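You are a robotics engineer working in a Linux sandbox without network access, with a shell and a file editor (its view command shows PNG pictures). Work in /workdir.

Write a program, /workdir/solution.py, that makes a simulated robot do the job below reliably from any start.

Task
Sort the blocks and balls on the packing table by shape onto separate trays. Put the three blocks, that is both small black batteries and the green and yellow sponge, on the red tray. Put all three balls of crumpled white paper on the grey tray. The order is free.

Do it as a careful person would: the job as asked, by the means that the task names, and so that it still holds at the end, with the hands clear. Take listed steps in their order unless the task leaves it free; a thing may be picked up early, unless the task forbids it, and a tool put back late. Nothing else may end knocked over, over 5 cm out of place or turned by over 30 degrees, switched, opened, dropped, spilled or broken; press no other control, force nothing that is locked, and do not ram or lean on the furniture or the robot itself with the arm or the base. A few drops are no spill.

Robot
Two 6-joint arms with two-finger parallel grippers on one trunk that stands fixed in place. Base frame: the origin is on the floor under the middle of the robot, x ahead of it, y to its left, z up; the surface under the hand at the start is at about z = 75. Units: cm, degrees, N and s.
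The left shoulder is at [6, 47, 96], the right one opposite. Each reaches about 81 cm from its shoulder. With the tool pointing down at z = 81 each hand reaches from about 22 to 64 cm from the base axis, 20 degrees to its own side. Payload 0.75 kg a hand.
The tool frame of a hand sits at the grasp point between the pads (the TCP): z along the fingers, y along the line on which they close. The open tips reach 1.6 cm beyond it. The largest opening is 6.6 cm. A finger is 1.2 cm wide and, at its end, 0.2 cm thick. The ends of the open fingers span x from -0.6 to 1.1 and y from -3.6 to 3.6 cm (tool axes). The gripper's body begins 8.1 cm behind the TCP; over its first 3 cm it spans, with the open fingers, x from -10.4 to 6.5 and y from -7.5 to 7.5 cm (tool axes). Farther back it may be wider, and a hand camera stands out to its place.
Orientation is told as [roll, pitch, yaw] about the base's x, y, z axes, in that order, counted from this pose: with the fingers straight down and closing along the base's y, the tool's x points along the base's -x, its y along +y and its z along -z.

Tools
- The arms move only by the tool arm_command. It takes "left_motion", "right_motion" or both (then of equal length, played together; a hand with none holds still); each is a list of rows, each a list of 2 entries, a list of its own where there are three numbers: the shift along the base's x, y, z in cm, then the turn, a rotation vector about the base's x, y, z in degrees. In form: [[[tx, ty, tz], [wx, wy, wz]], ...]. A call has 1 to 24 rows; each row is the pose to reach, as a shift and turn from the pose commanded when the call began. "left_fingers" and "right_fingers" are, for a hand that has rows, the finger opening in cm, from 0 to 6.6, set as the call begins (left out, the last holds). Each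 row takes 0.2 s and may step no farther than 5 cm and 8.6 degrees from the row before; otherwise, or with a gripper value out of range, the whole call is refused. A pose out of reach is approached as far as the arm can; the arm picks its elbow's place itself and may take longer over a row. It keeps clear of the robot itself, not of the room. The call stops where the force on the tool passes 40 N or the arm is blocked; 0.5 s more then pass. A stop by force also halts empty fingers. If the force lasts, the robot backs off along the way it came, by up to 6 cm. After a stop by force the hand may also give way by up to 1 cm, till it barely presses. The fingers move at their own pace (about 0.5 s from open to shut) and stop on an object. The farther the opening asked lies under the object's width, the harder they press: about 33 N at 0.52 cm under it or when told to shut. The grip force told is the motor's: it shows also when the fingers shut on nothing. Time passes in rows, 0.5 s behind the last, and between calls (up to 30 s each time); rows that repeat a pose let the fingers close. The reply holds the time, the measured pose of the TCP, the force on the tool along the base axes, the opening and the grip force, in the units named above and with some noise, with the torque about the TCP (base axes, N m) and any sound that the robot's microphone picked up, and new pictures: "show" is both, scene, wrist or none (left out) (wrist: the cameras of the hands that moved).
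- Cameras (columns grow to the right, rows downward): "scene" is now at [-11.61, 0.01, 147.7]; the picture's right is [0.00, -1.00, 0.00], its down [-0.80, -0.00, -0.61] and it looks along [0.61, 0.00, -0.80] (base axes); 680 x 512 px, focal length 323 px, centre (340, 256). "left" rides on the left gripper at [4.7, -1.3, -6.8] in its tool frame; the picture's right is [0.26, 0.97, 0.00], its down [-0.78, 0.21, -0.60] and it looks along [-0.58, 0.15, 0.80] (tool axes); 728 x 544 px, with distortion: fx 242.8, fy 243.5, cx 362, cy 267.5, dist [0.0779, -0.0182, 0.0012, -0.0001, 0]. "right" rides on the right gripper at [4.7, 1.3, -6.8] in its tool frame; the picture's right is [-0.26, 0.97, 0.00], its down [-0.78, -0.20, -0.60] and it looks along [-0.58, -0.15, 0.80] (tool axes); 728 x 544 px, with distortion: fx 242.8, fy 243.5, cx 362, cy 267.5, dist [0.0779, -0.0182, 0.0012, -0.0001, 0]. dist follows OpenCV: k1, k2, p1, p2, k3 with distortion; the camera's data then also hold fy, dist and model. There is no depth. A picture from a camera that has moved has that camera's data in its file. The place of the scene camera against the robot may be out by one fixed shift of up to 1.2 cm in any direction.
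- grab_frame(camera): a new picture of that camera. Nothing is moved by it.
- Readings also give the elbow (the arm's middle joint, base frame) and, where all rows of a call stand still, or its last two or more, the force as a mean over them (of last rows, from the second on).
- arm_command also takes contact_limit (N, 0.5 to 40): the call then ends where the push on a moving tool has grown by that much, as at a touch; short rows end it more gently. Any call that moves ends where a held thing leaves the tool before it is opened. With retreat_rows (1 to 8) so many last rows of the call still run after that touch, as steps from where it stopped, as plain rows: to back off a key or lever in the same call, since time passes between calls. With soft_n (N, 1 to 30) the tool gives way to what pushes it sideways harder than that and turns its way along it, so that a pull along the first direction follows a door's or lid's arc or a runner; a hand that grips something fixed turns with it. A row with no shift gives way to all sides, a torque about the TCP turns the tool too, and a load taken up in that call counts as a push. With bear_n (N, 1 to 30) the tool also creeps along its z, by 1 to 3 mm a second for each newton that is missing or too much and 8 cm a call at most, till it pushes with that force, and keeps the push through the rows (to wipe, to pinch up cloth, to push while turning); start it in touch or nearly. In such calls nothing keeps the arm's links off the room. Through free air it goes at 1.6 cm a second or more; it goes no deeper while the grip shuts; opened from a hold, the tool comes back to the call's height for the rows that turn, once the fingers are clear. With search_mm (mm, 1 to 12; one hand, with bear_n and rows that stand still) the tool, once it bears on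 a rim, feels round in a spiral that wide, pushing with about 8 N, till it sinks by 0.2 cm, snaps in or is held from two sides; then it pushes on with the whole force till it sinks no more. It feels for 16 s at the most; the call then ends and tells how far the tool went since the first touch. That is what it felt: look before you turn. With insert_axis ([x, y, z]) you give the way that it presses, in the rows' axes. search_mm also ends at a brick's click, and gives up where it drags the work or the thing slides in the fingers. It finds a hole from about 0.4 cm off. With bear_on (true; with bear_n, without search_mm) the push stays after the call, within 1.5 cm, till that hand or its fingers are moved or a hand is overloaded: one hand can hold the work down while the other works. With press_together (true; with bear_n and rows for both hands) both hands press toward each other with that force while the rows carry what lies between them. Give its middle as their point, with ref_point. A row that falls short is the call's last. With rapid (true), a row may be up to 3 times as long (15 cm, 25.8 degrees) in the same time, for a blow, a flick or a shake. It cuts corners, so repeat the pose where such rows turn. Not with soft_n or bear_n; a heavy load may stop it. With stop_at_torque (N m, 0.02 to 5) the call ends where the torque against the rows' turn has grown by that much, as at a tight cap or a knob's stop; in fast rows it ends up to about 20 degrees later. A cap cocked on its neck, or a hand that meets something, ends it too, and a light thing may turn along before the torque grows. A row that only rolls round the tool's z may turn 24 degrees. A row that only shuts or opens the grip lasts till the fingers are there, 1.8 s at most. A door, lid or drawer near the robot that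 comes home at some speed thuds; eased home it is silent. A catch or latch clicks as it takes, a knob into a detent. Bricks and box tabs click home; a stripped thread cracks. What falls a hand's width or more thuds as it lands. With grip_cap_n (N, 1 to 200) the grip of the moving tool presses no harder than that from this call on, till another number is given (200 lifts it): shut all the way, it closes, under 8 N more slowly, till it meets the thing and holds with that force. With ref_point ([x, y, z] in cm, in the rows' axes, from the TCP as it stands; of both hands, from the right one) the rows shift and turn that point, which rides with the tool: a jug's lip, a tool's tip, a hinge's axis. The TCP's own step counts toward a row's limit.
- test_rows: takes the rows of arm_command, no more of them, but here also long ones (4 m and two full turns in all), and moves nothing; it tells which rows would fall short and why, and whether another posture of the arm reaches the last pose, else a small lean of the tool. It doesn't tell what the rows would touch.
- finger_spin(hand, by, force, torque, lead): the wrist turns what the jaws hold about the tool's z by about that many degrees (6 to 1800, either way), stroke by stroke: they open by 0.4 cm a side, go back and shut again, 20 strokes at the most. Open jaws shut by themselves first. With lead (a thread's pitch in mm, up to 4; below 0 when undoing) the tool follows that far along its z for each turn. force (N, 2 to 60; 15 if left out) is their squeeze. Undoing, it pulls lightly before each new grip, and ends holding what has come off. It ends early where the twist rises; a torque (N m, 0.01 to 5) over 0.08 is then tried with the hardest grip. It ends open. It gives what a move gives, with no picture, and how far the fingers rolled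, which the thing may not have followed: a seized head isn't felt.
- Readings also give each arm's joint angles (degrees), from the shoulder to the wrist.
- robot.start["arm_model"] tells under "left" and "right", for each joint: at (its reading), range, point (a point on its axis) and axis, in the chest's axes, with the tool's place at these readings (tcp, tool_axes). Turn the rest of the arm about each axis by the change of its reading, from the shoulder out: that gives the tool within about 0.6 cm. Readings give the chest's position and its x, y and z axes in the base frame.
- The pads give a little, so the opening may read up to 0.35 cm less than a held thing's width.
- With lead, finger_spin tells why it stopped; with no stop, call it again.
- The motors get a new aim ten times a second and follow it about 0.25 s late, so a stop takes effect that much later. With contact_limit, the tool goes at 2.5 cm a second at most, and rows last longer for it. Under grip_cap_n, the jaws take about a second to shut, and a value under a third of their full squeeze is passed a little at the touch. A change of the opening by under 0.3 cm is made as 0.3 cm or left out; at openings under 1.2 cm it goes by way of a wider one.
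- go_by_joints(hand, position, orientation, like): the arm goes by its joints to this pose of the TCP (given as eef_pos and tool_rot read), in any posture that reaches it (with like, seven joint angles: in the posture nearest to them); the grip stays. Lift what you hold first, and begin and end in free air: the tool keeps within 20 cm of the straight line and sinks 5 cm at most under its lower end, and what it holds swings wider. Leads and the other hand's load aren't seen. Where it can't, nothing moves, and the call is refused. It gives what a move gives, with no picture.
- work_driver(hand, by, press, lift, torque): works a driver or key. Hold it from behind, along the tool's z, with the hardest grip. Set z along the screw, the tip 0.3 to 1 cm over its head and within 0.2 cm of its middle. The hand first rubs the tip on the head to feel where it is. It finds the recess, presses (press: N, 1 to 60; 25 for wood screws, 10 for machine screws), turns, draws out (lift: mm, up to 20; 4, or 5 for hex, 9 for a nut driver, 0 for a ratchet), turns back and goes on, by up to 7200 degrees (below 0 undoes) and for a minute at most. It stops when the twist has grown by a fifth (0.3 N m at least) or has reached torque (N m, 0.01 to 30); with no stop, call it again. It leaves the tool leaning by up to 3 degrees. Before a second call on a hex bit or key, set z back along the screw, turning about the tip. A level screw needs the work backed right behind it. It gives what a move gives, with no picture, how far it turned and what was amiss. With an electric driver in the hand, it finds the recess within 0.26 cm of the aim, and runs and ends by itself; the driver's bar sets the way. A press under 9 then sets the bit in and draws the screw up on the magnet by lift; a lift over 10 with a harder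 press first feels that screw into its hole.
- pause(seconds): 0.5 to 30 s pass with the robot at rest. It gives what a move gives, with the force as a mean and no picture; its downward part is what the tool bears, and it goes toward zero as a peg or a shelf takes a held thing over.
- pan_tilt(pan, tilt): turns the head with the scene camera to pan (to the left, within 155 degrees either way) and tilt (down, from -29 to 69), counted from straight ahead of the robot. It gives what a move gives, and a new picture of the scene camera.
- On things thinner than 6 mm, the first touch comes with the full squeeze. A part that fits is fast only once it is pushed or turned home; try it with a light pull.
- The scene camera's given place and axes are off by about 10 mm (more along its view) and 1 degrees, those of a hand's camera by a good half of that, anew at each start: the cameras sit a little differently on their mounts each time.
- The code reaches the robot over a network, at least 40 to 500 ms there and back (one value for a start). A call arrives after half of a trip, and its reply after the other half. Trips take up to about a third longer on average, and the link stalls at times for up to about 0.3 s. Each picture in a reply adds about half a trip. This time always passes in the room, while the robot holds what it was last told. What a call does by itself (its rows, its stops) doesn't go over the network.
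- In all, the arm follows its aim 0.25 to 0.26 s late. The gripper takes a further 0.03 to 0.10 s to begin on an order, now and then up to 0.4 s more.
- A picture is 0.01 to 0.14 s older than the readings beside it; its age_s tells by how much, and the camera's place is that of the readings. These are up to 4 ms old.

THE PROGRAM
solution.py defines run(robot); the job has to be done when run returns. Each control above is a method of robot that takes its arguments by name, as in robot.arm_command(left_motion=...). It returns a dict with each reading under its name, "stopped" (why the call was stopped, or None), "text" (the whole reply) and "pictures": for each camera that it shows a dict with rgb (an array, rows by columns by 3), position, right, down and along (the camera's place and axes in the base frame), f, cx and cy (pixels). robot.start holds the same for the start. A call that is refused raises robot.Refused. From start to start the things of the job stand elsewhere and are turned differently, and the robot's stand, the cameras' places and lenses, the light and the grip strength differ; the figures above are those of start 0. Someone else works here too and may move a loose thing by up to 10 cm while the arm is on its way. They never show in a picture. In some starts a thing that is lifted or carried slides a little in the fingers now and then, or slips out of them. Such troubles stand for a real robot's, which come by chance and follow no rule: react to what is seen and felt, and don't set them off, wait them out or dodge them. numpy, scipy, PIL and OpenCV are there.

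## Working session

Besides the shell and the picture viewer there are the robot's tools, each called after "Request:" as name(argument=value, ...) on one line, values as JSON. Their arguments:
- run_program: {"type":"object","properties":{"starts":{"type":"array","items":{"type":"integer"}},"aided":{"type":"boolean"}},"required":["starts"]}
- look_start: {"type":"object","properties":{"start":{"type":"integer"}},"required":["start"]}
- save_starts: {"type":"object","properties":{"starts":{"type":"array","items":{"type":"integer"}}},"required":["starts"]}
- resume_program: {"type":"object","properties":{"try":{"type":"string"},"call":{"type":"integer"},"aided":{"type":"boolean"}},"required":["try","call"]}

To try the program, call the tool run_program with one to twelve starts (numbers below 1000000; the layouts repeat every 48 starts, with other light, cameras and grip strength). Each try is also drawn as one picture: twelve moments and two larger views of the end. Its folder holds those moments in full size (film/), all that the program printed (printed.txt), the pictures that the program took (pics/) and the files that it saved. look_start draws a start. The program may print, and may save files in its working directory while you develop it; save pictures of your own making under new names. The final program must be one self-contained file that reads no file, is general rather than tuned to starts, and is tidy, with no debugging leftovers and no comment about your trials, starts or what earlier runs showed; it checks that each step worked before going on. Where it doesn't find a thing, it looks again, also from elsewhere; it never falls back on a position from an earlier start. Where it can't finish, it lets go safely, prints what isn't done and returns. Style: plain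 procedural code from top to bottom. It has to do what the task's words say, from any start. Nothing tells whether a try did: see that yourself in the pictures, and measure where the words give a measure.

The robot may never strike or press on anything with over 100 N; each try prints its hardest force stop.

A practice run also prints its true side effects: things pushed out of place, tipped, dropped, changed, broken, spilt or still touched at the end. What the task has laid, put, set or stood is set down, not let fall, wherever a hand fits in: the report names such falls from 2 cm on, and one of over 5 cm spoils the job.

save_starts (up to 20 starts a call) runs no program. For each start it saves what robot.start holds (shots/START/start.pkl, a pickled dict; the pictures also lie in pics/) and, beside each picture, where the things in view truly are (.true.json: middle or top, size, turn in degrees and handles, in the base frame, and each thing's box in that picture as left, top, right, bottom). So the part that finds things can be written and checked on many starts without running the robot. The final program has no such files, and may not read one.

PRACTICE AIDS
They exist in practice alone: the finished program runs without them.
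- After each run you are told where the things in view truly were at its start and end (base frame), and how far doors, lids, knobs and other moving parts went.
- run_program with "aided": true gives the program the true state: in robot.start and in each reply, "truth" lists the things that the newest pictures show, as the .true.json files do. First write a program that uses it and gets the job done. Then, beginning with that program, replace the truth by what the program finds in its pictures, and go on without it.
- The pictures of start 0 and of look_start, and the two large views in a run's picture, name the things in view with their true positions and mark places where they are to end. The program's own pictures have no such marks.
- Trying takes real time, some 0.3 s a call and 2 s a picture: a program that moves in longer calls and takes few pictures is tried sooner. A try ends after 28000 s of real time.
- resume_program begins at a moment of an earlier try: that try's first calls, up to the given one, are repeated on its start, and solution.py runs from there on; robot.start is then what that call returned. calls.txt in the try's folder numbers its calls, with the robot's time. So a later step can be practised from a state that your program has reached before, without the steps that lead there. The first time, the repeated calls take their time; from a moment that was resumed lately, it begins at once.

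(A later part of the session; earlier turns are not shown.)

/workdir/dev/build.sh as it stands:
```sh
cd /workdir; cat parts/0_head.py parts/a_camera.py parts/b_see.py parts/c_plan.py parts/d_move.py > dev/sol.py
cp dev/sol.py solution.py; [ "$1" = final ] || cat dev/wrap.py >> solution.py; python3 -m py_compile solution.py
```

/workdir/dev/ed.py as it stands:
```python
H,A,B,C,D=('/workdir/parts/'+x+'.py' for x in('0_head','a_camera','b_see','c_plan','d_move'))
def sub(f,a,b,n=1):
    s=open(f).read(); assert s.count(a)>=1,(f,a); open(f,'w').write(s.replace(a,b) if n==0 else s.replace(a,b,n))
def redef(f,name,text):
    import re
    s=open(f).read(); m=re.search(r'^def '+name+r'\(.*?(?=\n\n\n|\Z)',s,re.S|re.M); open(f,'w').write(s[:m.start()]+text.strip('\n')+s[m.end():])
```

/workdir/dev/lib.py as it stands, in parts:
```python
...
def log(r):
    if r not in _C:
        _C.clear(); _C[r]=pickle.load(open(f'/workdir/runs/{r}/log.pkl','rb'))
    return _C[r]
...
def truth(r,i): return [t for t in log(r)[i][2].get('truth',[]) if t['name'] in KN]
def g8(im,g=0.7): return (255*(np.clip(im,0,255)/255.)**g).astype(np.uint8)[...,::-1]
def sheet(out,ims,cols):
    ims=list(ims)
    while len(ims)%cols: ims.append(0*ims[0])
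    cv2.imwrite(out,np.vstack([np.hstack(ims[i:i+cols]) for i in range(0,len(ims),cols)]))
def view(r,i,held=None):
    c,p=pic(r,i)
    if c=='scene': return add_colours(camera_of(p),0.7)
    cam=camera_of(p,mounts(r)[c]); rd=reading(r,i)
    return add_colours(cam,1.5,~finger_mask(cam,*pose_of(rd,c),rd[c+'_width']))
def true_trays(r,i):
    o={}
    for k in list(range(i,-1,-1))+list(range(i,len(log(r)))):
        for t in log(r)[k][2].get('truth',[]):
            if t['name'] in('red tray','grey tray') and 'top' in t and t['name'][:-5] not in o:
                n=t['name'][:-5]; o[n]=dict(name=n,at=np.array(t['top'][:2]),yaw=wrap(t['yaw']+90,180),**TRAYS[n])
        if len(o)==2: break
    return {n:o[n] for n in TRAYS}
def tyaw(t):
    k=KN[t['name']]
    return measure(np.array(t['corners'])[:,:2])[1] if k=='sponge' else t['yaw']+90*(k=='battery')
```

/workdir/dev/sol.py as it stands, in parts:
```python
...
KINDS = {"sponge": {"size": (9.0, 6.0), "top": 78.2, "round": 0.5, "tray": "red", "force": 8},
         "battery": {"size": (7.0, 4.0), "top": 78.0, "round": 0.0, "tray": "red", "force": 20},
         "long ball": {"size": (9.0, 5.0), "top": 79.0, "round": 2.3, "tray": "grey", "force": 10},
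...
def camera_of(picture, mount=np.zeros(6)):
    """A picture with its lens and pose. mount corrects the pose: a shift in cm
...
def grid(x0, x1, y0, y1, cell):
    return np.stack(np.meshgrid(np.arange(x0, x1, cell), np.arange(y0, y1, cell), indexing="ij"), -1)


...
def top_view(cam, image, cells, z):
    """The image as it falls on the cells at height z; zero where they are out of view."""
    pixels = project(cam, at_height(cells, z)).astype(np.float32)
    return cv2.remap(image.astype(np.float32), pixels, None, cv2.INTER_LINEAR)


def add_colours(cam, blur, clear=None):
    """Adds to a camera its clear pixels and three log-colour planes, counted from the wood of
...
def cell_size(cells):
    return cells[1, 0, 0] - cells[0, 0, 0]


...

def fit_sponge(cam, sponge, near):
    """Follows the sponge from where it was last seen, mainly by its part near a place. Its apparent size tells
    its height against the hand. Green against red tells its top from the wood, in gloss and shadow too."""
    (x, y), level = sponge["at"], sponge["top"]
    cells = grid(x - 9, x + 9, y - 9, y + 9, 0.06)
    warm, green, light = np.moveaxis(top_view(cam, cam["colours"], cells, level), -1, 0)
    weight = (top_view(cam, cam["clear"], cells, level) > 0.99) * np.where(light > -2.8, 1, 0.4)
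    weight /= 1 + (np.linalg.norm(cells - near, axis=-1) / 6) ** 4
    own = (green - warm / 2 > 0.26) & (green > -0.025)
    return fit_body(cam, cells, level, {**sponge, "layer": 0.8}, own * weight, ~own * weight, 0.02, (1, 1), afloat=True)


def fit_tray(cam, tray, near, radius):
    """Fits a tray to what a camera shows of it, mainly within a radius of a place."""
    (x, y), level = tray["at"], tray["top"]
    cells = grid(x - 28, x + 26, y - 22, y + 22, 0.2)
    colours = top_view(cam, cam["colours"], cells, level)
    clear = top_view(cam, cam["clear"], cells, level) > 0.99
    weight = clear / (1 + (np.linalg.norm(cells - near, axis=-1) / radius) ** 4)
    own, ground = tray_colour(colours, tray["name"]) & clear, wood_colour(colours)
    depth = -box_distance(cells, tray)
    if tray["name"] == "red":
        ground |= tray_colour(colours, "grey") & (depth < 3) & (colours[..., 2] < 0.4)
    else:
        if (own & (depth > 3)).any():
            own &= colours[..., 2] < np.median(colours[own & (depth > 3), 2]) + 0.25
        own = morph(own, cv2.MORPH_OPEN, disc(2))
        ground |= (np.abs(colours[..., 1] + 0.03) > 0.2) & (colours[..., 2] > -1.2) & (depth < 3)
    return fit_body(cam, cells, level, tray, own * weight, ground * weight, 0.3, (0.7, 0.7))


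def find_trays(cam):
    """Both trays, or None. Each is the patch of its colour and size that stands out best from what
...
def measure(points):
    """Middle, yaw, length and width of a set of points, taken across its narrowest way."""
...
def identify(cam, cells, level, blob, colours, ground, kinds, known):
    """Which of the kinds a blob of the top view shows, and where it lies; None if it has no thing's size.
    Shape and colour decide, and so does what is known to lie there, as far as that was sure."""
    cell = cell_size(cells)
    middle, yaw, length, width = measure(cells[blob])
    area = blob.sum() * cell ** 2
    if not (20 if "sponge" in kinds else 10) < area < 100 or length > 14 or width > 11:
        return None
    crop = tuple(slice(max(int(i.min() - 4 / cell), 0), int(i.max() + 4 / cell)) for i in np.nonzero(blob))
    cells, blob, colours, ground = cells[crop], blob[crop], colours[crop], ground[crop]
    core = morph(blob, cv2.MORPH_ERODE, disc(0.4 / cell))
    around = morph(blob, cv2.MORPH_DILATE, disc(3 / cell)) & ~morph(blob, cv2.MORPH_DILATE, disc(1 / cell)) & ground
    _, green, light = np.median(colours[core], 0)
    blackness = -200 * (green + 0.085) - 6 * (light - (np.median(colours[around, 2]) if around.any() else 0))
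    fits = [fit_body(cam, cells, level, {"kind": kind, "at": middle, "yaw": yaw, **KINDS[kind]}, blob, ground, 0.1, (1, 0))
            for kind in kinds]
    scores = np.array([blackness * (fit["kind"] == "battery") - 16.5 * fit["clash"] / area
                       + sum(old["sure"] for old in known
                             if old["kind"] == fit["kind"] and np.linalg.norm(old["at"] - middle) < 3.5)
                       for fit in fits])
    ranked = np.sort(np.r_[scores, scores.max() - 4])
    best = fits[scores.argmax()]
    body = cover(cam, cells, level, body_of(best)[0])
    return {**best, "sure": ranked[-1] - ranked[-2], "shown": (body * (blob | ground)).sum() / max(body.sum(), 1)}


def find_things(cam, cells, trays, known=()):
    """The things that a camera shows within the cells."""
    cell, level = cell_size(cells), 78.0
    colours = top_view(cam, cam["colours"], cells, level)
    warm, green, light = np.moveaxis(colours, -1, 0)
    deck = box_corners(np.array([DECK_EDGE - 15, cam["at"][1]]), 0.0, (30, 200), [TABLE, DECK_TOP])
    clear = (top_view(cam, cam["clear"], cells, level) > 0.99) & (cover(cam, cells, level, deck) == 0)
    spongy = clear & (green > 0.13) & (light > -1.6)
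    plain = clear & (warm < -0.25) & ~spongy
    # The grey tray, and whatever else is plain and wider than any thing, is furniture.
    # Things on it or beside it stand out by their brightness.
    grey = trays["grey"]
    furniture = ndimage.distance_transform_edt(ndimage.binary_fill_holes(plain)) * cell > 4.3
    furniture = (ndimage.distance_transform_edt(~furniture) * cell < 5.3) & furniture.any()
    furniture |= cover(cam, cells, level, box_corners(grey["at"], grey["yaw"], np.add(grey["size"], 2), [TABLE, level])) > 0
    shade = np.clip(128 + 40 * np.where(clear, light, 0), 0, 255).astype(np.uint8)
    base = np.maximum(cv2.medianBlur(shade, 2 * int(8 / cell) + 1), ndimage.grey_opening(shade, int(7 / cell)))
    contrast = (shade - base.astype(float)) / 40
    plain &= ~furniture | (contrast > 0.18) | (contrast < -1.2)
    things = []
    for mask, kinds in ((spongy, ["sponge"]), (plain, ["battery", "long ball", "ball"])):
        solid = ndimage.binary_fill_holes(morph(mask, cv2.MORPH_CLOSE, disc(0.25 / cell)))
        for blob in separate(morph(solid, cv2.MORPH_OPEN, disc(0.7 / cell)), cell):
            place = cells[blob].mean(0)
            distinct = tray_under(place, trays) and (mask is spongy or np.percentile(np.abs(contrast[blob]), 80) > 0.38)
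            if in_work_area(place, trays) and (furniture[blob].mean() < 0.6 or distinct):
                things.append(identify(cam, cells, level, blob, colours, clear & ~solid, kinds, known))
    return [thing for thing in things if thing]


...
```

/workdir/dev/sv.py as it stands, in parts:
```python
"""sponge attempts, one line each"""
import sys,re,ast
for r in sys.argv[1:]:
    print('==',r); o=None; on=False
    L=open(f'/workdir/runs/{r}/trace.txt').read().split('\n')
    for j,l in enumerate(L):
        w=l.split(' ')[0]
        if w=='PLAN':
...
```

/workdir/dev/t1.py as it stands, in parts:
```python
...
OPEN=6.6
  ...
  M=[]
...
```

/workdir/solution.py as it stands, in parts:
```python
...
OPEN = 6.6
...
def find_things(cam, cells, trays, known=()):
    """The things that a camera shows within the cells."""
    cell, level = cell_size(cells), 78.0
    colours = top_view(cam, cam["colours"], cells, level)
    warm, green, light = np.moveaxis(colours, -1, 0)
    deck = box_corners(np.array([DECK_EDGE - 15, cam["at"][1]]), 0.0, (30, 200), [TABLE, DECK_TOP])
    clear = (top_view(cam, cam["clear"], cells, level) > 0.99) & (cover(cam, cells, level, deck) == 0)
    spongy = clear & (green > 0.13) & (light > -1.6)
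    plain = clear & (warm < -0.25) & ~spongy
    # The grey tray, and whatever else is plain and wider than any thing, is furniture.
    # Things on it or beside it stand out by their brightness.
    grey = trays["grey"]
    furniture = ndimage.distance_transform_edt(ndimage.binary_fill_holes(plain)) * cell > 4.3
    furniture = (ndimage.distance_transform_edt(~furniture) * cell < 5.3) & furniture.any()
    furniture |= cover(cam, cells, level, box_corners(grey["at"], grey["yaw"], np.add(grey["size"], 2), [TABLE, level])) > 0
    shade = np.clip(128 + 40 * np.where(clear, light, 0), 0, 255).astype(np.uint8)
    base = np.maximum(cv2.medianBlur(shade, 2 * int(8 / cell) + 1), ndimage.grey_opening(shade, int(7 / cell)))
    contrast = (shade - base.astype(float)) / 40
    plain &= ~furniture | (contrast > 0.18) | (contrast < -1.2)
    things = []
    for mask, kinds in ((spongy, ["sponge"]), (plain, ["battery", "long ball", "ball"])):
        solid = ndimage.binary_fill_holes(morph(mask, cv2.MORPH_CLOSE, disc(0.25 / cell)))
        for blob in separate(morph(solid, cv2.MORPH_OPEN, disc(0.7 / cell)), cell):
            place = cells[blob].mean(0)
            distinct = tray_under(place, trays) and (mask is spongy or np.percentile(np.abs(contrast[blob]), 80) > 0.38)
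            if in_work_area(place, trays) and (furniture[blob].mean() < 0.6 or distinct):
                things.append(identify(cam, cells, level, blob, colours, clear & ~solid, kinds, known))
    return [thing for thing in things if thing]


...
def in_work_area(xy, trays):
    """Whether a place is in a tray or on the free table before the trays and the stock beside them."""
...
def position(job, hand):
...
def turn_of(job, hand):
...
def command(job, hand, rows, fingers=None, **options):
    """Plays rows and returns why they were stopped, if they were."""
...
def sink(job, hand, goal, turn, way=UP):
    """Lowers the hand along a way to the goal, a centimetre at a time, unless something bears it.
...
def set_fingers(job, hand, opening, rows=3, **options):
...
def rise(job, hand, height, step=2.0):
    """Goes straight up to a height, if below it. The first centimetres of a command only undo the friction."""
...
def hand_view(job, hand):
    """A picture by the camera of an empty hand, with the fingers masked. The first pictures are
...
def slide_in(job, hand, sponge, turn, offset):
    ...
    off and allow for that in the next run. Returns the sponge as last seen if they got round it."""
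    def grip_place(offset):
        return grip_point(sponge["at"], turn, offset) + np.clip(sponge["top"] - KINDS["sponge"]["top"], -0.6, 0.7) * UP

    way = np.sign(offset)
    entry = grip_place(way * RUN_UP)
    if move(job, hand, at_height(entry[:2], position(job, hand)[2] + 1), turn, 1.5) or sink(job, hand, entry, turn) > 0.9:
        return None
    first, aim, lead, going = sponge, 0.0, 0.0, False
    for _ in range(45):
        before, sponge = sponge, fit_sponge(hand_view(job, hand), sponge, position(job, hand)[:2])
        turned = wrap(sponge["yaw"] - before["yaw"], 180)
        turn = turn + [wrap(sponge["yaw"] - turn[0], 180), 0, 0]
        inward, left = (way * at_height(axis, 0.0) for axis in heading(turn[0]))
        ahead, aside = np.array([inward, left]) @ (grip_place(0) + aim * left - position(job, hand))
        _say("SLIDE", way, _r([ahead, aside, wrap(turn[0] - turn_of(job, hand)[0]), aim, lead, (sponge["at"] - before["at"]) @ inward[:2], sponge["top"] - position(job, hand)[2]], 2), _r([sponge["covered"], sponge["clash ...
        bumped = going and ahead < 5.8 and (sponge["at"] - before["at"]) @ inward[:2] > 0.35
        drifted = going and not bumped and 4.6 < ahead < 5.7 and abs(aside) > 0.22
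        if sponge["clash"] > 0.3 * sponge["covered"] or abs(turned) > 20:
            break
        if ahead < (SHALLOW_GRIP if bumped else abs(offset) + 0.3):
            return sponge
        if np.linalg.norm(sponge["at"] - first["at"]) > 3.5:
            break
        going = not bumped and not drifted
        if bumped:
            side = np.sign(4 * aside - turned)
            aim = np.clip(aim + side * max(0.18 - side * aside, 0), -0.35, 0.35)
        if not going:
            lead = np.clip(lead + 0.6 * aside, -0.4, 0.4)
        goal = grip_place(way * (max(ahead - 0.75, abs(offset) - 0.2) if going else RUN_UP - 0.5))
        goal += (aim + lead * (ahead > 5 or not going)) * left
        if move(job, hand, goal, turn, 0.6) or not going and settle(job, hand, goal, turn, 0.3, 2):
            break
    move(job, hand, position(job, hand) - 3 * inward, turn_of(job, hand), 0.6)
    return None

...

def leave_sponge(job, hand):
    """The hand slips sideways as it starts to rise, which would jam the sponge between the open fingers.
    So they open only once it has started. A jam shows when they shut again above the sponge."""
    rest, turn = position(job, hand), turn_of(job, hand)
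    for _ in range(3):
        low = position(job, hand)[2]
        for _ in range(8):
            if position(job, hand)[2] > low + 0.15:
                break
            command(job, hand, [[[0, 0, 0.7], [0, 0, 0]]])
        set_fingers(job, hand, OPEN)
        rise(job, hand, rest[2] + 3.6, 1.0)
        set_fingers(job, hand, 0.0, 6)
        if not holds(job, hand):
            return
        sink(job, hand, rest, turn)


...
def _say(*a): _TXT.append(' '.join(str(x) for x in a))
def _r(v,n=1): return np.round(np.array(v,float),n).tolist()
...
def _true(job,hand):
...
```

View /tmp/a.png

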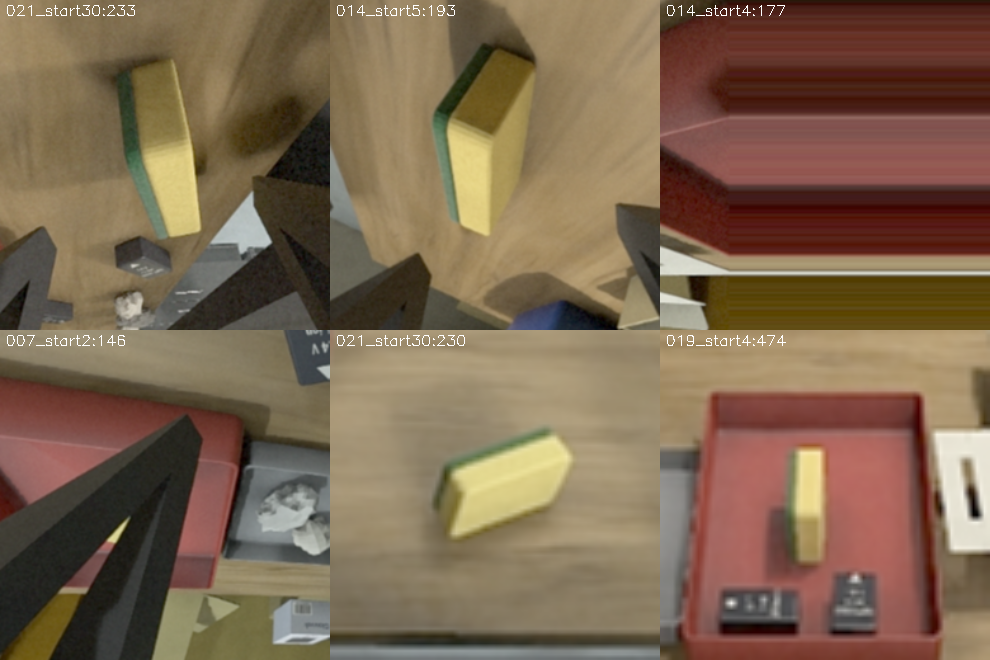

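```bash
cd /workdir && mkdir -p old4 && cp parts/* old4/ && python3 - <<'E'
exec(open('/workdir/dev/ed.py').read())
sub(H,'''         "battery": {''','''         "sponge on edge": {"size": (9.0, 3.2), "top": 81.3, "round": 0.5, "tray": "red", "force": 8},
         "battery": {''')
sub(B,'''def fit_sponge(cam, sponge, near):
    """Follows the sponge from where it was last seen, mainly by its part near a place. Its apparent size tells
    its height against the hand. Green against red tells its top from the wood, in gloss and shadow too."""''',
'''def scourer_colour(colours):
    """Green against red tells the sponge's top from the wood, in gloss and shadow too."""
    warm, green, _ = np.moveaxis(colours, -1, 0)
    return (green - warm / 2 > 0.26) & (green > -0.025)


def fit_sponge(cam, sponge, near):
    """Follows the sponge from where it was last seen, mainly by its part near a place. Its apparent size tells
    its height against the hand."""''')
sub(B,'''    warm, green, light = np.moveaxis(top_view(cam, cam["colours"], cells, level), -1, 0)
    weight = (top_view(cam, cam["clear"], cells, level) > 0.99) * np.where(light > -2.8, 1, 0.4)
    weight /= 1 + (np.linalg.norm(cells - near, axis=-1) / 6) ** 4
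    own = (green - warm / 2 > 0.26) & (green > -0.025)
''','''    colours = top_view(cam, cam["colours"], cells, level)
    weight = (top_view(cam, cam["clear"], cells, level) > 0.99) * np.where(colours[..., 2] > -2.8, 1, 0.4)
    weight /= 1 + (np.linalg.norm(cells - near, axis=-1) / 6) ** 4
    own = scourer_colour(colours)
''')
sub(B,'''    blackness = -200 * (green + 0.085) - 6 * (light - (np.median(colours[around, 2]) if around.any() else 0))
''','''    hints = {"battery": -200 * (green + 0.085) - 6 * (light - (np.median(colours[around, 2]) if around.any() else 0)),
             "sponge": 20 * max(scourer_colour(colours[blob]).mean() - 0.35, 0)}
''')
sub(B,'''blackness * (fit["kind"] == "battery") - 16.5''','''hints.get(fit["kind"], 0) - 16.5''')
sub(B,'''(spongy, ["sponge"])''','''(spongy, ["sponge", "sponge on edge"])''')
E
cat > /tmp/s.py <<'E'
exec(open('/workdir/dev/lib.py').read())
for r,i in (('021_start30',233),('021_start30',238),('014_start5',193),('014_start5',200),('014_start5',190),('021_start30',230),('019_start4',474),('019_start30',359),('014_start6',205),('017_start4',72),('020_start2',85)):
    t=[t for t in truth(r,i) if t['name']=='sponge'][0]; cam=view(r,i); x,y=t['centre'][:2]
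    sc='scene' in log(r)[i][2]['pictures']
    T=find_trays(cam) if sc else true_trays(r,i)
    th=find_things(cam,grid(12,90,-66,66,.25) if sc else grid(x-18,x+18,y-18,y+18,.1),T,[dict(kind='sponge',at=np.array([x,y]),sure=4)])
    print(r,i,sc,t['centre'],round(tyaw(t)),[(s['kind'],s['at'],round(s['yaw']),round(s['sure'],1),round(s['shown'],2),round(s['covered']),round(s['clash'])) for s in th if 'sponge' in s['kind']])
E
python3 /tmp/s.py
```

```text
021_start30 233 False [34.8, -23.4, 78.3] -68 []
021_start30 238 False [34.8, -23.4, 78.3] -68 []
014_start5 193 False [34.0, -34.9, 78.3] -77 []
014_start5 200 False [34.0, -34.9, 78.3] -77 [('sponge', array([ 35.82, -35.13]), -80, np.float64(4.0), np.float32(0.96), 67, 16)]
014_start5 190 True [34.0, -34.9, 78.3] -77 [('sponge on edge', array([ 32.12, -34.06]), -78, np.float64(4.0), np.float32(0.98), 39, 5)]
021_start30 230 True [34.8, -23.4, 78.3] -68 [('sponge', array([ 36.83, -24.27]), -67, np.float64(2.8), np.float32(1.0), 66, 10)]
019_start4 474 True [65.7, 1.1, 78.7] 0 [('sponge on edge', array([63.32,  3.18]), -3, np.float64(4.0), np.float32(0.98), 32, 12)]
019_start30 359 True [67.3, 6.6, 78.7] 1 []
014_start6 205 True [60.2, -14.6, 78.7] 18 [('sponge on edge', array([ 59.29, -16.8 ]), 14, np.float64(4.0), np.float32(0.99), 40, 5)]
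017_start4 72 True [36.0, -34.7, 78.3] -34 [('sponge on edge', array([ 34.98, -31.42]), -31, np.float64(4.0), np.float32(0.98), 38, 7)]
020_start2 85 True [41.4, -11.1, 79.7] -90 [('sponge', array([44.39, -9.41]), -19, np.float64(4.0), np.float32(0.99), 67, 8)]
```

```bash
cd /workdir && python3 - <<'E'
exec(open('/workdir/dev/ed.py').read())
sub(B,'''    if not (20 if "sponge" in kinds else 10) < area < 100 or length > 14 or width > 11:
''','''    scale = 2.0 if "sponge" in kinds else 1.0
    if not 10 < area / scale < 100 or length > 14 * scale or width > 11 * scale:
''')
sub(B,'''    for mask, kinds in ((spongy, ["sponge", "sponge on edge"]), (plain, ["battery", "long ball", "ball"])):''',
'''    for mask, kinds, prior in ((spongy, ["sponge", "sponge on edge"], ()), (plain, ["battery", "long ball", "ball"], known)):''')
sub(B,'''clear & ~solid, kinds, known))''','''clear & ~solid, kinds, prior))''')
E
python3 /tmp/s.py; cat dev/t4.py dev/all4.sh; ls dev/t*.py; head -30 dev/t2.py
```

```text
021_start30 233 False [34.8, -23.4, 78.3] -68 [('sponge on edge', array([ 35.08, -24.68]), -68, np.float64(4.0), np.float32(0.99), 59, 12)]
021_start30 238 False [34.8, -23.4, 78.3] -68 [('sponge on edge', array([ 35.04, -24.14]), -68, np.float64(4.0), np.float32(0.99), 51, 9)]
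014_start5 193 False [34.0, -34.9, 78.3] -77 [('sponge on edge', array([ 33.33, -34.09]), -77, np.float64(3.9), np.float32(0.99), 74, 5)]
014_start5 200 False [34.0, -34.9, 78.3] -77 [('sponge', array([ 35.82, -35.13]), -80, np.float64(0.8), np.float32(0.96), 67, 16)]
014_start5 190 True [34.0, -34.9, 78.3] -77 [('sponge on edge', array([ 32.12, -34.06]), -78, np.float64(4.0), np.float32(0.98), 39, 5)]
021_start30 230 True [34.8, -23.4, 78.3] -68 [('sponge on edge', array([ 35.82, -23.4 ]), -68, np.float64(1.2), np.float32(0.99), 67, 5)]
019_start4 474 True [65.7, 1.1, 78.7] 0 [('sponge on edge', array([63.32,  3.18]), -3, np.float64(4.0), np.float32(0.98), 32, 12)]
019_start30 359 True [67.3, 6.6, 78.7] 1 [('sponge on edge', array([69.19,  6.61]), 0, np.float64(4.0), np.float32(0.99), 36, 11)]
014_start6 205 True [60.2, -14.6, 78.7] 18 [('sponge on edge', array([ 59.29, -16.8 ]), 14, np.float64(4.0), np.float32(0.99), 40, 5)]
017_start4 72 True [36.0, -34.7, 78.3] -34 [('sponge on edge', array([ 34.98, -31.42]), -31, np.float64(4.0), np.float32(0.98), 38, 7)]
020_start2 85 True [41.4, -11.1, 79.7] -90 [('sponge', array([44.39, -9.41]), -19, np.float64(1.1), np.float32(0.99), 67, 8)]
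import sys,json,pickle,time; sys.path.insert(0,'dev')
for f in ('0_head','a_camera','b_see','c_plan'): exec(open(f'parts/{f}.py').read())
np.set_printoptions(suppress=True,linewidth=200)
def layout(s):
    T=json.load(open(f'shots/{s}/pics/000_scene.true.json'))['things']; trays={};todo=[]
    for t in T:
        n=t['name']
        if 'top' in t and 'tray' in n: trays[n[:-5]]=dict(name=n[:-5],at=np.array(t['top'][:2]),yaw=wrap(t['yaw']+90,180),**TRAYS[n[:-5]])
        k={'printer battery':'battery','sponge':'sponge','paper ball':'ball','crumpled wrapper':'long ball'}.get(n)
        if k: todo.append(dict(kind=k,at=np.array(t['centre'][:2]),yaw=measure(np.array(t['corners'])[:,:2])[1] if k=='sponge' else t['yaw']+90*(k=='battery'),tried=[],relayed=0,**KINDS[k]))
    g=trays['grey']['at']; trays={n:trays[n] for n in TRAYS}
    return dict(trays=trays,todo=todo,done=[],fixed=fixed_boxes(trays)+[make_box([g[0]+2.7,g[1]-37.2],0.,(17,7),81.)])
import os; SP=os.environ.get('SP')
if __name__=='__main__':
  for s in map(int,sys.argv[1:]):
    V=layout(s); o=[]; t0=time.time(); n=len(V['todo']); worst=0
    for i in range(12):
        if not V['todo']: break
        w=plan(V)
        if not w: o.append('STUCK'); break
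        th=w['thing']; gp=[(grip_point(th['at'],w['grip'],o),w['grip']) for o in (w['offset'],np.sign(w['offset'])*RUN_UP)]; ob=obstacles(V,th)
        gc=min(clearance(placed(np.vstack([finger_points(narrow_opening(th['kind'])),BODY]),*p),ob) for p in gp)
        V['todo']=[t for t in V['todo'] if t is not th]; new={**th,'at':w['put'][0],'yaw':w['put'][1][0]}
        g=min(gap_between(new,b) for b in V['fixed']+V['done']); worst=max(worst,w['cost'])
        if (w['offset']<0 or w['cost']>4 or w['via'] or gc<0.8) and (th['kind']=='sponge' or not SP): o.append(f"{th['kind'][:3]}{w['hand'][0].upper()}{'*' if w['via'] else ''}{'b' if w['offset']<0 else ''} {wrap(w['grip'][0]-bearing(w['hand'],th['at'])):.0f},{w['grip'][1]:.0f},{w['grip'][2]:.0f}>{w['put'][1][1]:.0f} c{w['cost']:.0f} f{gc:.1f} g{g:.1f}")
        if w['via']: new['relayed']=th.get('relayed',0)+1; V['todo'].append(new)
        else: V['done'].append(new)
    if o or not SP: print(s,*([f'n{n}'] if n<6 else []),' | '.join(o),f'{time.time()-t0:.0f}s',flush=True)
cd /workdir; (python3 dev/t4.py $(seq 0 2 47) > /tmp/t4a.txt 2>&1 & python3 dev/t4.py $(seq 1 2 47) > /tmp/t4b.txt 2>&1; wait); cat /tmp/t4a.txt /tmp/t4b.txt | sort -n | sed -E 's/ [0-9]+s$//' | paste -sd';'
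dev/t1.py
dev/t2.py
dev/t3.py
dev/t4.py
dev/t5.py
dev/tab.py
import sys; sys.path.insert(0,'dev')
from t1 import *
L=pickle.load(open('runs/004_start0/log.pkl','rb'))
rs=[(t,r) for t,r in L if 'right' in r['pictures']]
p=rs[0][1]['pictures']['right']; x,R=pose(rs[0][1],'right')
m,q=fit_mount(p,x,R,np.mean([br(r['pictures']['right']) for t,r in rs],0)); print(m.round(2),q)
for t,r in rs:
    p=r['pictures']['right']; cam=camera_of(p,m); im=cv2.GaussianBlur(p['rgb'],(0,0),1).astype(int); k=((im[...,1]>im[...,0]*1.15)&(im[...,1]>im[...,2]*1.1)&(im[...,1]>15)).astype(np.uint8)
    k=cv2.morphologyEx(k,cv2.MORPH_OPEN,np.ones((5,5)))
    c=max(cv2.findContours(k,0,1)[0],key=cv2.contourArea)[:,0]
    P=back_project(cam,c,78.2); print(t,r['right_eef_pos'],np.round(np.hstack(cv2.minAreaRect(P[:,:2].astype(np.float32))),2), fit_mount(p,*pose(r,'right'),br(p))[0].round(2))
```

```bash
cd /workdir && cat > dev/p1.py <<'E'
"""flat sponge never taken for one on edge"""
exec(open('/workdir/dev/lib.py').read())
import os
if sys.argv[1]=='shots':
    for s in sorted(map(int,os.listdir('/workdir/shots'))):
        S=pickle.load(open(f'/workdir/shots/{s}/start.pkl','rb')); cam=add_colours(camera_of(S['pictures']['scene']),.7); T=find_trays(cam)
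        th=[t for t in find_things(cam,grid(12,90,-66,66,.25),T) if 'sponge' in t['kind']]
        if len(th)!=1 or th[0]['kind']!='sponge' or th[0]['sure']<4: print(s,[(t['kind'],t['at'],round(t['sure'],1)) for t in th],end='; ')
else:
  for r in sys.argv[1:]:
    L=open(f'/workdir/runs/{r}/trace.txt').read().split('\n'); n=0
    for j,l in enumerate(L):
        if 'grab_frame' in l and any(x.startswith(('SIGHT sponge','SURVEY')) for x in L[j+1:j+3]):
            i=int(l.split()[0][1:]); t=[t for t in truth(r,i) if t['name']=='sponge']
            if not t or t[0]['top_z']>79.2: continue
            t=t[0]; cam=view(r,i); x,y=t['centre'][:2]; sc='scene' in l
            th=[s for s in find_things(cam,grid(x-18,x+18,y-18,y+18,.25 if sc else .1),find_trays(cam) if sc else true_trays(r,i)) if 'sponge' in s['kind']]; n+=1
            if len(th)!=1 or th[0]['kind']!='sponge' or th[0]['sure']<3: print(r,i,sc,[(t['kind'],t['at'],round(t['sure'],1)) for t in th])
    print(r,n)
E
nproc; (python3 dev/p1.py shots > /tmp/o1 2>&1 & python3 dev/p1.py 019_start14 019_start17 019_start27 019_start9 021_start12 021_start9 020_start12 018_start39 018_start10 > /tmp/o2 2>&1; wait); cat /tmp/o1; echo; cat /tmp/o2
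```

```text
2
Traceback (most recent call last):
  File "/workdir/dev/p1.py", line 7, in <module>
    th=[t for t in find_things(cam,grid(12,90,-66,66,.25),T) if 'sponge' in t['kind']]
                   ~~~~~~~~~~~^^^^^^^^^^^^^^^^^^^^^^^^^^^^^^
  File "<string>", line 259, in find_things
TypeError: 'NoneType' object is not subscriptable

019_start14 112 False []
019_start14 10
019_start17 12
019_start27 274 False [('sponge', array([27.4 ,  2.38]), np.float64(2.6))]
019_start27 310 False [('sponge on edge', array([27.23,  2.46]), np.float64(4.0))]
019_start27 321 False [('sponge on edge', array([27.35,  3.21]), np.float64(1.5))]
019_start27 335 False [('sponge', array([26.49,  3.45]), np.float64(1.4))]
019_start27 347 False [('sponge on edge', array([27.26,  2.96]), np.float64(1.5))]
019_start27 38
019_start9 13
021_start12 5
021_start9 20
020_start12 215 True []
020_start12 8
018_start39 13
018_start10 20
```

```bash
cd /workdir && sed -i 's/; T=find_trays(cam)$/; T=find_trays(cam)\n        if not T: print("NOTRAY",s,S["head pan, tilt"]); continue/' dev/p1.py && python3 dev/p1.py shots; ls shots | wc -l
```

```text
NOTRAY 15 [-10.7, 54.2]
46 [('sponge', array([ 27.  , -26.13]), np.float64(4.0)), ('sponge', array([20.28, -0.19]), np.float64(0.9))]; 48
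```

```bash
cd /workdir && cat > /tmp/s.py <<'E'
exec(open('/workdir/dev/lib.py').read())
ims=[]
for s in (15,46):
    S=pickle.load(open(f'/workdir/shots/{s}/start.pkl','rb')); ims.append(g8(S['pictures']['scene']['rgb'],.8))
sheet('/tmp/a.png',ims,2)
E
python3 /tmp/s.py
```

```text
(no output)
```

View /tmp/a.png

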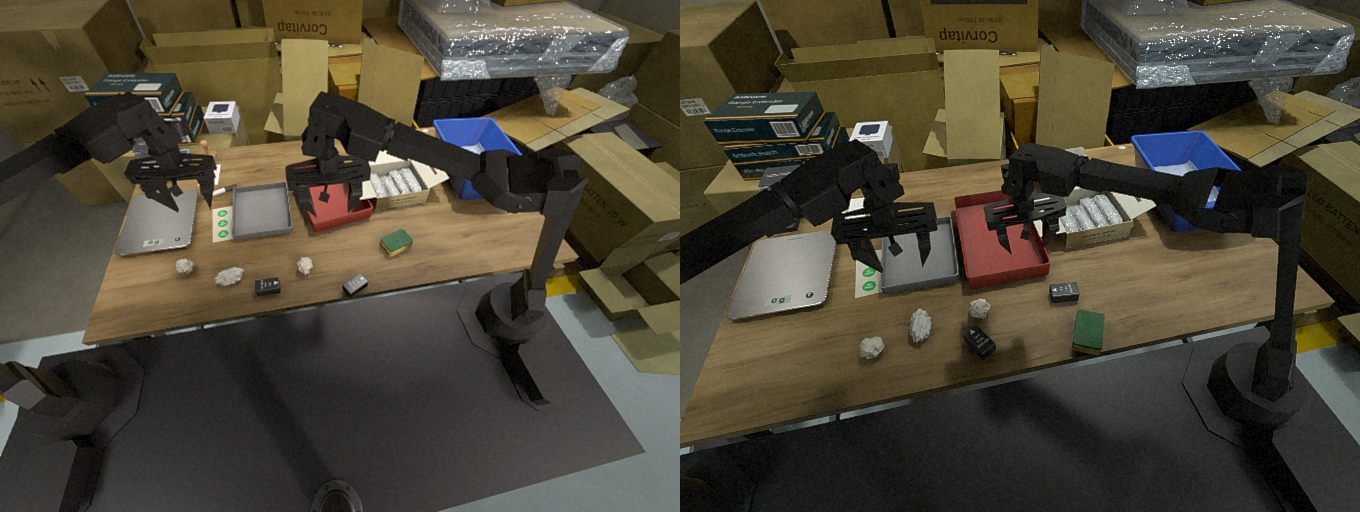

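```bash
cd /workdir && cat > /tmp/s.py <<'E'
exec(open('/workdir/dev/lib.py').read())
_i=identify
def identify(cam,cells,level,blob,colours,ground,kinds,known):
    if 'sponge' in kinds: print('   ',np.round(np.hstack(measure(cells[blob])),1),round(blob.sum()*cell_size(cells)**2),np.median(colours[blob],0))
    return None
S=pickle.load(open(f'/workdir/shots/46/start.pkl','rb')); cam=add_colours(camera_of(S['pictures']['scene']),.7); find_things(cam,grid(12,90,-66,66,.25),find_trays(cam))
for r,i in (('021_start30',233),('021_start30',238),('014_start5',193),('014_start5',200),('019_start30',359),('019_start27',310),('019_start27',321)):
    t=[t for t in truth(r,i) if t['name']=='sponge'][0]; cam=view(r,i); x,y=t['centre'][:2]; print(r,i)
    sc='scene' in log(r)[i][2]['pictures']
    th=find_things(cam,grid(12,90,-66,66,.25) if sc else grid(x-18,x+18,y-18,y+18,.1),find_trays(cam) if sc else true_trays(r,i))
E
python3 /tmp/s.py
```

```text
    [ 26.5 -25.9 -26.5  10.8   6.5] 68 [-0.71  0.36 -0.37]
    [ 23.8  -0.9 -67.5   7.6   4.4] 22 [ 0.5   0.18 -1.2 ]
021_start30 233
    [ 29.7 -26.9  42.    4.5   3.8] 14 [ 0.92  0.28 -1.31]
    [ 33.9 -22.1 -66.   17.3   5. ] 62 [0.13 0.17 0.58]
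021_start30 238
    [ 29.8 -25.4  30.    3.6   3.1] 9 [ 0.81  0.26 -1.17]
    [ 34.1 -22.5 -67.   14.1   5.2] 55 [0.14 0.18 0.49]
014_start5 193
    [ 32.8 -36.7 -78.   16.8   6.2] 76 [0.15 0.18 0.09]
014_start5 200
    [ 35.2 -36.4 -79.5  13.1   8.6] 82 [-0.17  0.18 -0.31]
019_start30 359
    [71.1  6.9  1.5 14.3  2.9] 36 [0.12 0.16 0.54]
019_start27 310
    [27.1  1.7 61.   7.2  5.8] 32 [-0.72  0.19 -0.49]
019_start27 321
    [27.3  1.5 77.5  8.   6.1] 38 [-0.73  0.19 -0.51]
```

```bash
cd /workdir && python3 - <<'E'
exec(open('/workdir/dev/ed.py').read())
sub(B,'''    scale = 2.0 if "sponge" in kinds else 1.0
    if not 10 < area / scale < 100 or length > 14 * scale or width > 11 * scale:
        return None
''','''    least, longest = (20, 20) if "sponge" in kinds else (10, 14)
    if not least < area < 100 or length > longest or width > 11:
        return None
''')
sub(B,'''            if in_work_area(place, trays) and (furniture[blob].mean() < 0.6 or distinct):''',
'''            shadow = np.median(warm[blob]) > 0.35
            if in_work_area(place, trays) and not shadow and (furniture[blob].mean() < 0.6 or distinct):''')
sub(D,'''    first, aim, lead, going = sponge, 0.0, 0.0, False
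''','''    first, aim, lead, going, sides = sponge, 0.0, 0.0, False, []
''')
sub(D,'''            side = np.sign(4 * aside - turned)
            aim = np.clip(aim + side * max(0.18 - side * aside, 0), -0.35, 0.35)
''','''            sides.append(np.sign(4 * aside - turned))
            stride = 0.08 if -sides[-1] in sides else 0.17
            aim = np.clip(aim + sides[-1] * max(stride - sides[-1] * aside, 0), -0.35, 0.35)
''')
redef(D,'leave_sponge','''
def sponge_in_view(job, hand):
    """The share of the hand's picture that the sponge's top fills."""
    cam = hand_view(job, hand)
    return (scourer_colour(cam["colours"]) & cam["clear"] & (cam["colours"][..., 2] > -2.8)).mean()


def leave_sponge(job, hand):
    """The hand slips sideways as it starts to rise, which would jam the sponge between the open fingers.
    So they open only once it has started. A sponge that still comes along stays as large in the picture."""
    rest, turn = position(job, hand), turn_of(job, hand)
    for lift in (0.15, 0.4, 0.15, 0.8):
        low = position(job, hand)[2]
        for _ in range(8):
            if position(job, hand)[2] > low + lift:
                break
            command(job, hand, [[[0, 0, 0.7], [0, 0, 0]]])
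        set_fingers(job, hand, OPEN)
        before = sponge_in_view(job, hand)
        rise(job, hand, rest[2] + 4.5, 1.0)
        after = sponge_in_view(job, hand)
        _say("LEAVE", _r([before, after, after / before, position(job, hand)[2] - rest[2]], 3), _true(job, hand))
        if after < 0.8 * before:
            return
        sink(job, hand, rest, turn)
        set_fingers(job, hand, 0.0, 6)
''')
E
sed -i "s/        elif \"_fingers': 0.0\" in l/        elif w=='LEAVE': o.append('L'+l.split(', ')[2]+'@'+l.split()[-1].strip(')'))\n&/" dev/sv.py
sh dev/build.sh && cat dev/x3.py >> solution.py
```

```text
(no output)
```

Request:
run_program(starts=[30,12,9,2], aided=true)

```text
start 30: the program ran to its end; ended at 131 s after 102 calls; force stops 0; side effects: sponge tipped; picture: runs/023_start30/film.png
truly, at the start (base frame, cm): printer battery middle [32.4, -3.5, 76.5], turned -136.0 degrees; red tray top [65.0, 0.0, 75.3], turned -90.0 degrees; printer battery middle [45.4, 18.5, 76.5], turned 44.0 degrees; sponge middle [44.1, -28.3, 76.6]; crumpled wrapper middle [28.8, 27.7, 77.0], turned -176.0 degrees; grey tray top [63.0, 21.5, 75.4], turned -90.0 degrees; paper ball middle [32.1, 15.4, 77.2], turned 41.0 degrees; paper ball middle [29.5, 37.2, 77.2], turned 15.0 degrees; green pass sticker middle [55.0, 35.1, 75.1], turned -90.0 degrees; parcel scale tare button middle [53.8, 49.0, 76.9], slid to -0.0 (shut 0.0, open 0.2); green pass sticker middle [60.0, 35.5, 75.1], turned -80.0 degrees; sticker sheet middle [60.0, 35.5, 75.0], turned -86.0 degrees; grey tray middle [63.0, 21.5, 76.5], turned -90.0 degrees; green pass sticker middle [65.0, 35.8, 75.1], turned -70.0 degrees; parcel scale middle [64.5, 56.5, 75.9],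 turned -90.0 degrees
truly, at the end (base frame, cm): printer battery middle [32.4, -3.5, 76.5], turned -136.0 degrees; red tray top [65.0, 0.0, 75.3], turned -90.0 degrees; printer battery middle [45.4, 18.5, 76.5], turned 44.0 degrees; sponge middle [40.4, -25.8, 78.3]; crumpled wrapper middle [28.8, 27.7, 77.0], turned -176.0 degrees; grey tray top [63.0, 21.5, 75.4], turned -90.0 degrees; paper ball middle [32.1, 15.4, 77.2], turned 41.0 degrees; paper ball middle [29.5, 37.2, 77.2], turned 15.0 degrees; green pass sticker middle [55.0, 35.1, 75.1], turned -90.0 degrees; mailer box right flap middle [66.7, -42.4, 82.6], turned to 152.0 degrees (shut 0.0, open 180.0); parcel scale middle [64.5, 56.5, 75.9], turned -90.0 degrees; green pass sticker middle [60.0, 35.5, 75.1], turned -80.0 degrees; sticker sheet middle [60.0, 35.5, 75.0], turned -86.0 degrees; blue bin middle [69.9, -63.2, 81.5], turned -96.0 degrees
truly, parts that move: parcel scale tare button slides from 0 (shut) to 2 (open) mm: -0 at the start, -0 to -0 on the way, -0 at the end; mailer box right flap turns from 0 (shut) to 180 (open) degrees: 152 at the start, 152 to 152 on the way, 152 at the end; mailer box left flap turns from 0 (shut) to 180 (open) degrees: 180.1 at the start, 180.1 to 180.1 on the way, 180.1 at the end
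Not done: the red tray lacks 3 of its 3 things; the grey tray lacks 3 of its 3 things

start 12: the program ran to its end; ended at 456 s after 433 calls; force stops 0; side effects: sponge was dropped, not set down; sponge was let fall 7 cm into its place; picture: runs/023_start12/film.png
truly, at the start (base frame, cm): printer battery middle [24.3, -12.1, 76.5], turned 49.0 degrees; red tray top [55.0, -5.0, 75.3], turned -90.0 degrees; printer battery middle [27.3, 12.4, 76.5], turned 71.0 degrees; sponge middle [27.5, -28.2, 76.6]; crumpled wrapper middle [33.9, 25.1, 76.8], turned 67.0 degrees; grey tray top [53.0, 16.5, 75.4], turned -90.0 degrees; paper ball middle [29.7, 3.0, 77.2], turned 8.0 degrees; paper ball middle [28.1, 33.5, 77.2], turned -40.0 degrees; red tray middle [55.0, -5.0, 77.5], turned -90.0 degrees; mailer box left flap middle [55.7, -20.4, 80.8], turned to 180.1 degrees (shut 0.0, open 180.0); grey tray middle [53.0, 16.5, 76.5], turned -90.0 degrees; long wrapped lamp middle [55.6, -27.3, 77.4], turned -89.0 degrees; green pass sticker middle [45.0, 30.1, 75.1], turned -90.0 degrees; short wrapped lamp middle [54.3, -32.3, 77.4], turned -88.0 degrees; green pass sticker middle [50.0, 30.5, 75.1], turned -80.0 degrees; sticker sheet middle [50.0, 30.5, 75.0], turned -86.0 degrees
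truly, at the end (base frame, cm): printer battery middle [24.3, -12.1, 76.5], turned 49.0 degrees; red tray top [55.0, -5.0, 75.3], turned -90.0 degrees; printer battery middle [27.3, 12.4, 76.5], turned 71.0 degrees; sponge middle [34.3, -21.8, 76.6]; crumpled wrapper middle [33.9, 25.1, 76.8], turned 67.0 degrees; grey tray top [53.0, 16.5, 75.4], turned -90.0 degrees; paper ball middle [29.7, 3.0, 77.2], turned 8.0 degrees; paper ball middle [28.1, 33.5, 77.2], turned -40.0 degrees; mailer box right flap middle [56.7, -47.4, 82.6], turned to 152.0 degrees (shut 0.0, open 180.0); parcel scale middle [54.5, 51.5, 75.9], turned -90.0 degrees; long wrapped lamp middle [56.8, -41.2, 77.4], turned -88.0 degrees; green pass sticker middle [45.0, 30.1, 75.1], turned -90.0 degrees; long wrapped lamp middle [56.1, -36.5, 77.4], turned -88.0 degrees; short wrapped lamp middle [54.3, -32.3, 77.4], turned -88.0 degrees; blue bin middle [59.9, -68.2, 81.5], turned -96.0 degrees; green pass sticker middle [50.0, 30.5, 75.1], turned -80.0 degrees
truly, parts that move: mailer box left flap turns from 0 (shut) to 180 (open) degrees: 180.1 at the start, 180.1 to 180.1 on the way, 180.1 at the end; parcel scale tare button slides from 0 (shut) to 2 (open) mm: -0 at the start, -0 to -0 on the way, -0 at the end; mailer box right flap turns from 0 (shut) to 180 (open) degrees: 152 at the start, 152 to 152 on the way, 152 at the end
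Not done: the red tray lacks 3 of its 3 things; the grey tray lacks 3 of its 3 things

start 9: the program ran to its end; ended at 512 s after 430 calls; force stops 0; side effects: sponge is still touched; picture: runs/023_start9/film.png
truly, at the start (base frame, cm): printer battery middle [45.8, -26.9, 76.5], turned 44.0 degrees; red tray top [60.0, -10.0, 75.3], turned -90.0 degrees; printer battery middle [25.7, 6.8, 76.5], turned -93.0 degrees; sponge middle [25.6, -28.5, 76.6]; crumpled wrapper middle [38.6, 15.4, 77.0], turned 130.0 degrees; grey tray top [58.0, 11.5, 75.4], turned -90.0 degrees; paper ball middle [28.4, -0.7, 77.2], turned -171.0 degrees; paper ball middle [30.8, 33.4, 77.2], turned -133.0 degrees; red tray middle [60.0, -10.0, 77.5], turned -90.0 degrees; mailer box left flap middle [60.7, -25.4, 80.8], turned to 180.1 degrees (shut 0.0, open 180.0); green pass sticker middle [50.0, 25.1, 75.1], turned -90.0 degrees; green pass sticker middle [55.0, 25.5, 75.1], turned -80.0 degrees; sticker sheet middle [55.0, 25.5, 75.0], turned -86.0 degrees; grey tray middle [58.0, 11.5, 76.5], turned -90.0 degrees; long wrapped lamp middle [60.6, -32.3, 77.4], turned -89.0 degrees; green pass sticker middle [60.0, 25.8, 75.1], turned -70.0 degrees
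truly, at the end (base frame, cm): printer battery middle [45.8, -26.9, 76.5], turned 44.0 degrees; red tray top [60.0, -10.0, 75.3], turned -90.0 degrees; printer battery middle [25.7, 6.8, 76.5], turned -93.0 degrees; sponge middle [32.9, -51.4, 103.4]; crumpled wrapper middle [38.6, 15.4, 77.0], turned 130.0 degrees; grey tray top [58.0, 11.5, 75.4], turned -90.0 degrees; paper ball middle [28.4, -0.7, 77.2], turned -171.0 degrees; paper ball middle [30.8, 33.4, 77.2], turned -133.0 degrees; mailer box right flap middle [61.7, -52.4, 82.6], turned to 152.0 degrees (shut 0.0, open 180.0); parcel scale middle [59.5, 46.5, 75.9], turned -90.0 degrees; long wrapped lamp middle [61.8, -46.2, 77.4], turned -88.0 degrees; long wrapped lamp middle [61.1, -41.5, 77.4], turned -88.0 degrees; short wrapped lamp middle [59.3, -37.3, 77.4], turned -88.0 degrees; mailer box middle [60.9, -39.2, 78.0], turned -88.0 degrees; long wrapped lamp middle [60.6, -32.3, 77.4], turned -89.0 degrees; green pass sticker middle [50.0, 25.1, 75.1], turned -90.0 degrees
truly, parts that move: mailer box left flap turns from 0 (shut) to 180 (open) degrees: 180.1 at the start, 180.1 to 180.1 on the way, 180.1 at the end; mailer box right flap turns from 0 (shut) to 180 (open) degrees: 152 at the start, 152 to 152 on the way, 152 at the end; parcel scale tare button slides from 0 (shut) to 2 (open) mm: -0 at the start, -0 to -0 on the way, -0 at the end
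Not done: the red tray lacks 3 of its 3 things; the grey tray lacks 3 of its 3 things

start 2: the program ran to its end; ended at 633 s after 509 calls; force stops 0; side effects: none; picture: runs/023_start2/film.png
truly, at the start (base frame, cm): printer battery middle [25.5, -15.3, 76.5], turned -175.0 degrees; red tray top [60.0, -5.0, 75.3], turned -90.0 degrees; printer battery middle [32.6, 9.0, 76.5], turned -63.0 degrees; sponge middle [26.5, -31.1, 76.6]; crumpled wrapper middle [30.5, 19.3, 77.0], turned -99.0 degrees; grey tray top [58.0, 16.5, 75.4], turned -90.0 degrees; paper ball middle [25.2, -2.9, 77.2], turned -121.0 degrees; paper ball middle [37.0, 29.1, 77.2], turned -17.0 degrees; green pass sticker middle [50.0, 30.1, 75.1], turned -90.0 degrees; green pass sticker middle [55.0, 30.5, 75.1], turned -80.0 degrees; sticker sheet middle [55.0, 30.5, 75.0], turned -86.0 degrees; parcel scale tare button middle [48.8, 44.0, 76.9], slid to -0.0 (shut 0.0, open 0.2); grey tray middle [58.0, 16.5, 76.5], turned -90.0 degrees; green pass sticker middle [60.0, 30.8, 75.1], turned -70.0 degrees; mailer box left flap middle [60.7, -20.4, 80.8], turned to 180.1 degrees (shut 0.0, open 180.0); red tray middle [60.0, -5.0, 77.5], turned -90.0 degrees
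truly, at the end (base frame, cm): printer battery middle [25.5, -15.3, 76.5], turned -175.0 degrees; red tray top [60.0, -5.0, 75.3], turned -90.0 degrees; printer battery middle [32.6, 9.0, 76.5], turned -63.0 degrees; sponge middle [37.1, -22.5, 76.6]; crumpled wrapper middle [30.5, 19.3, 77.0], turned -99.0 degrees; grey tray top [58.0, 16.5, 75.4], turned -90.0 degrees; paper ball middle [25.2, -2.9, 77.2], turned -121.0 degrees; paper ball middle [37.0, 29.1, 77.2], turned -17.0 degrees; mailer box right flap middle [61.7, -47.4, 82.6], turned to 152.0 degrees (shut 0.0, open 180.0); parcel scale middle [59.5, 51.5, 75.9], turned -90.0 degrees; green pass sticker middle [50.0, 30.1, 75.1], turned -90.0 degrees; long wrapped lamp middle [61.8, -41.2, 77.4], turned -88.0 degrees; long wrapped lamp middle [61.1, -36.5, 77.4], turned -88.0 degrees; short wrapped lamp middle [59.3, -32.3, 77.4], turned -88.0 degrees; green pass sticker middle [55.0, 30.5, 75.1], turned -80.0 degrees; sticker sheet middle [55.0, 30.5, 75.0], turned -86.0 degrees
truly, parts that move: parcel scale tare button slides from 0 (shut) to 2 (open) mm: -0 at the start, -0 to -0 on the way, -0 at the end; mailer box left flap turns from 0 (shut) to 180 (open) degrees: 180.1 at the start, 180.1 to 180.1 on the way, 180.1 at the end; mailer box right flap turns from 0 (shut) to 180 (open) degrees: 152 at the start, 152 to 152 on the way, 152 at the end
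Not done: the red tray lacks 3 of its 3 things; the grey tray lacks 3 of its 3 things
```

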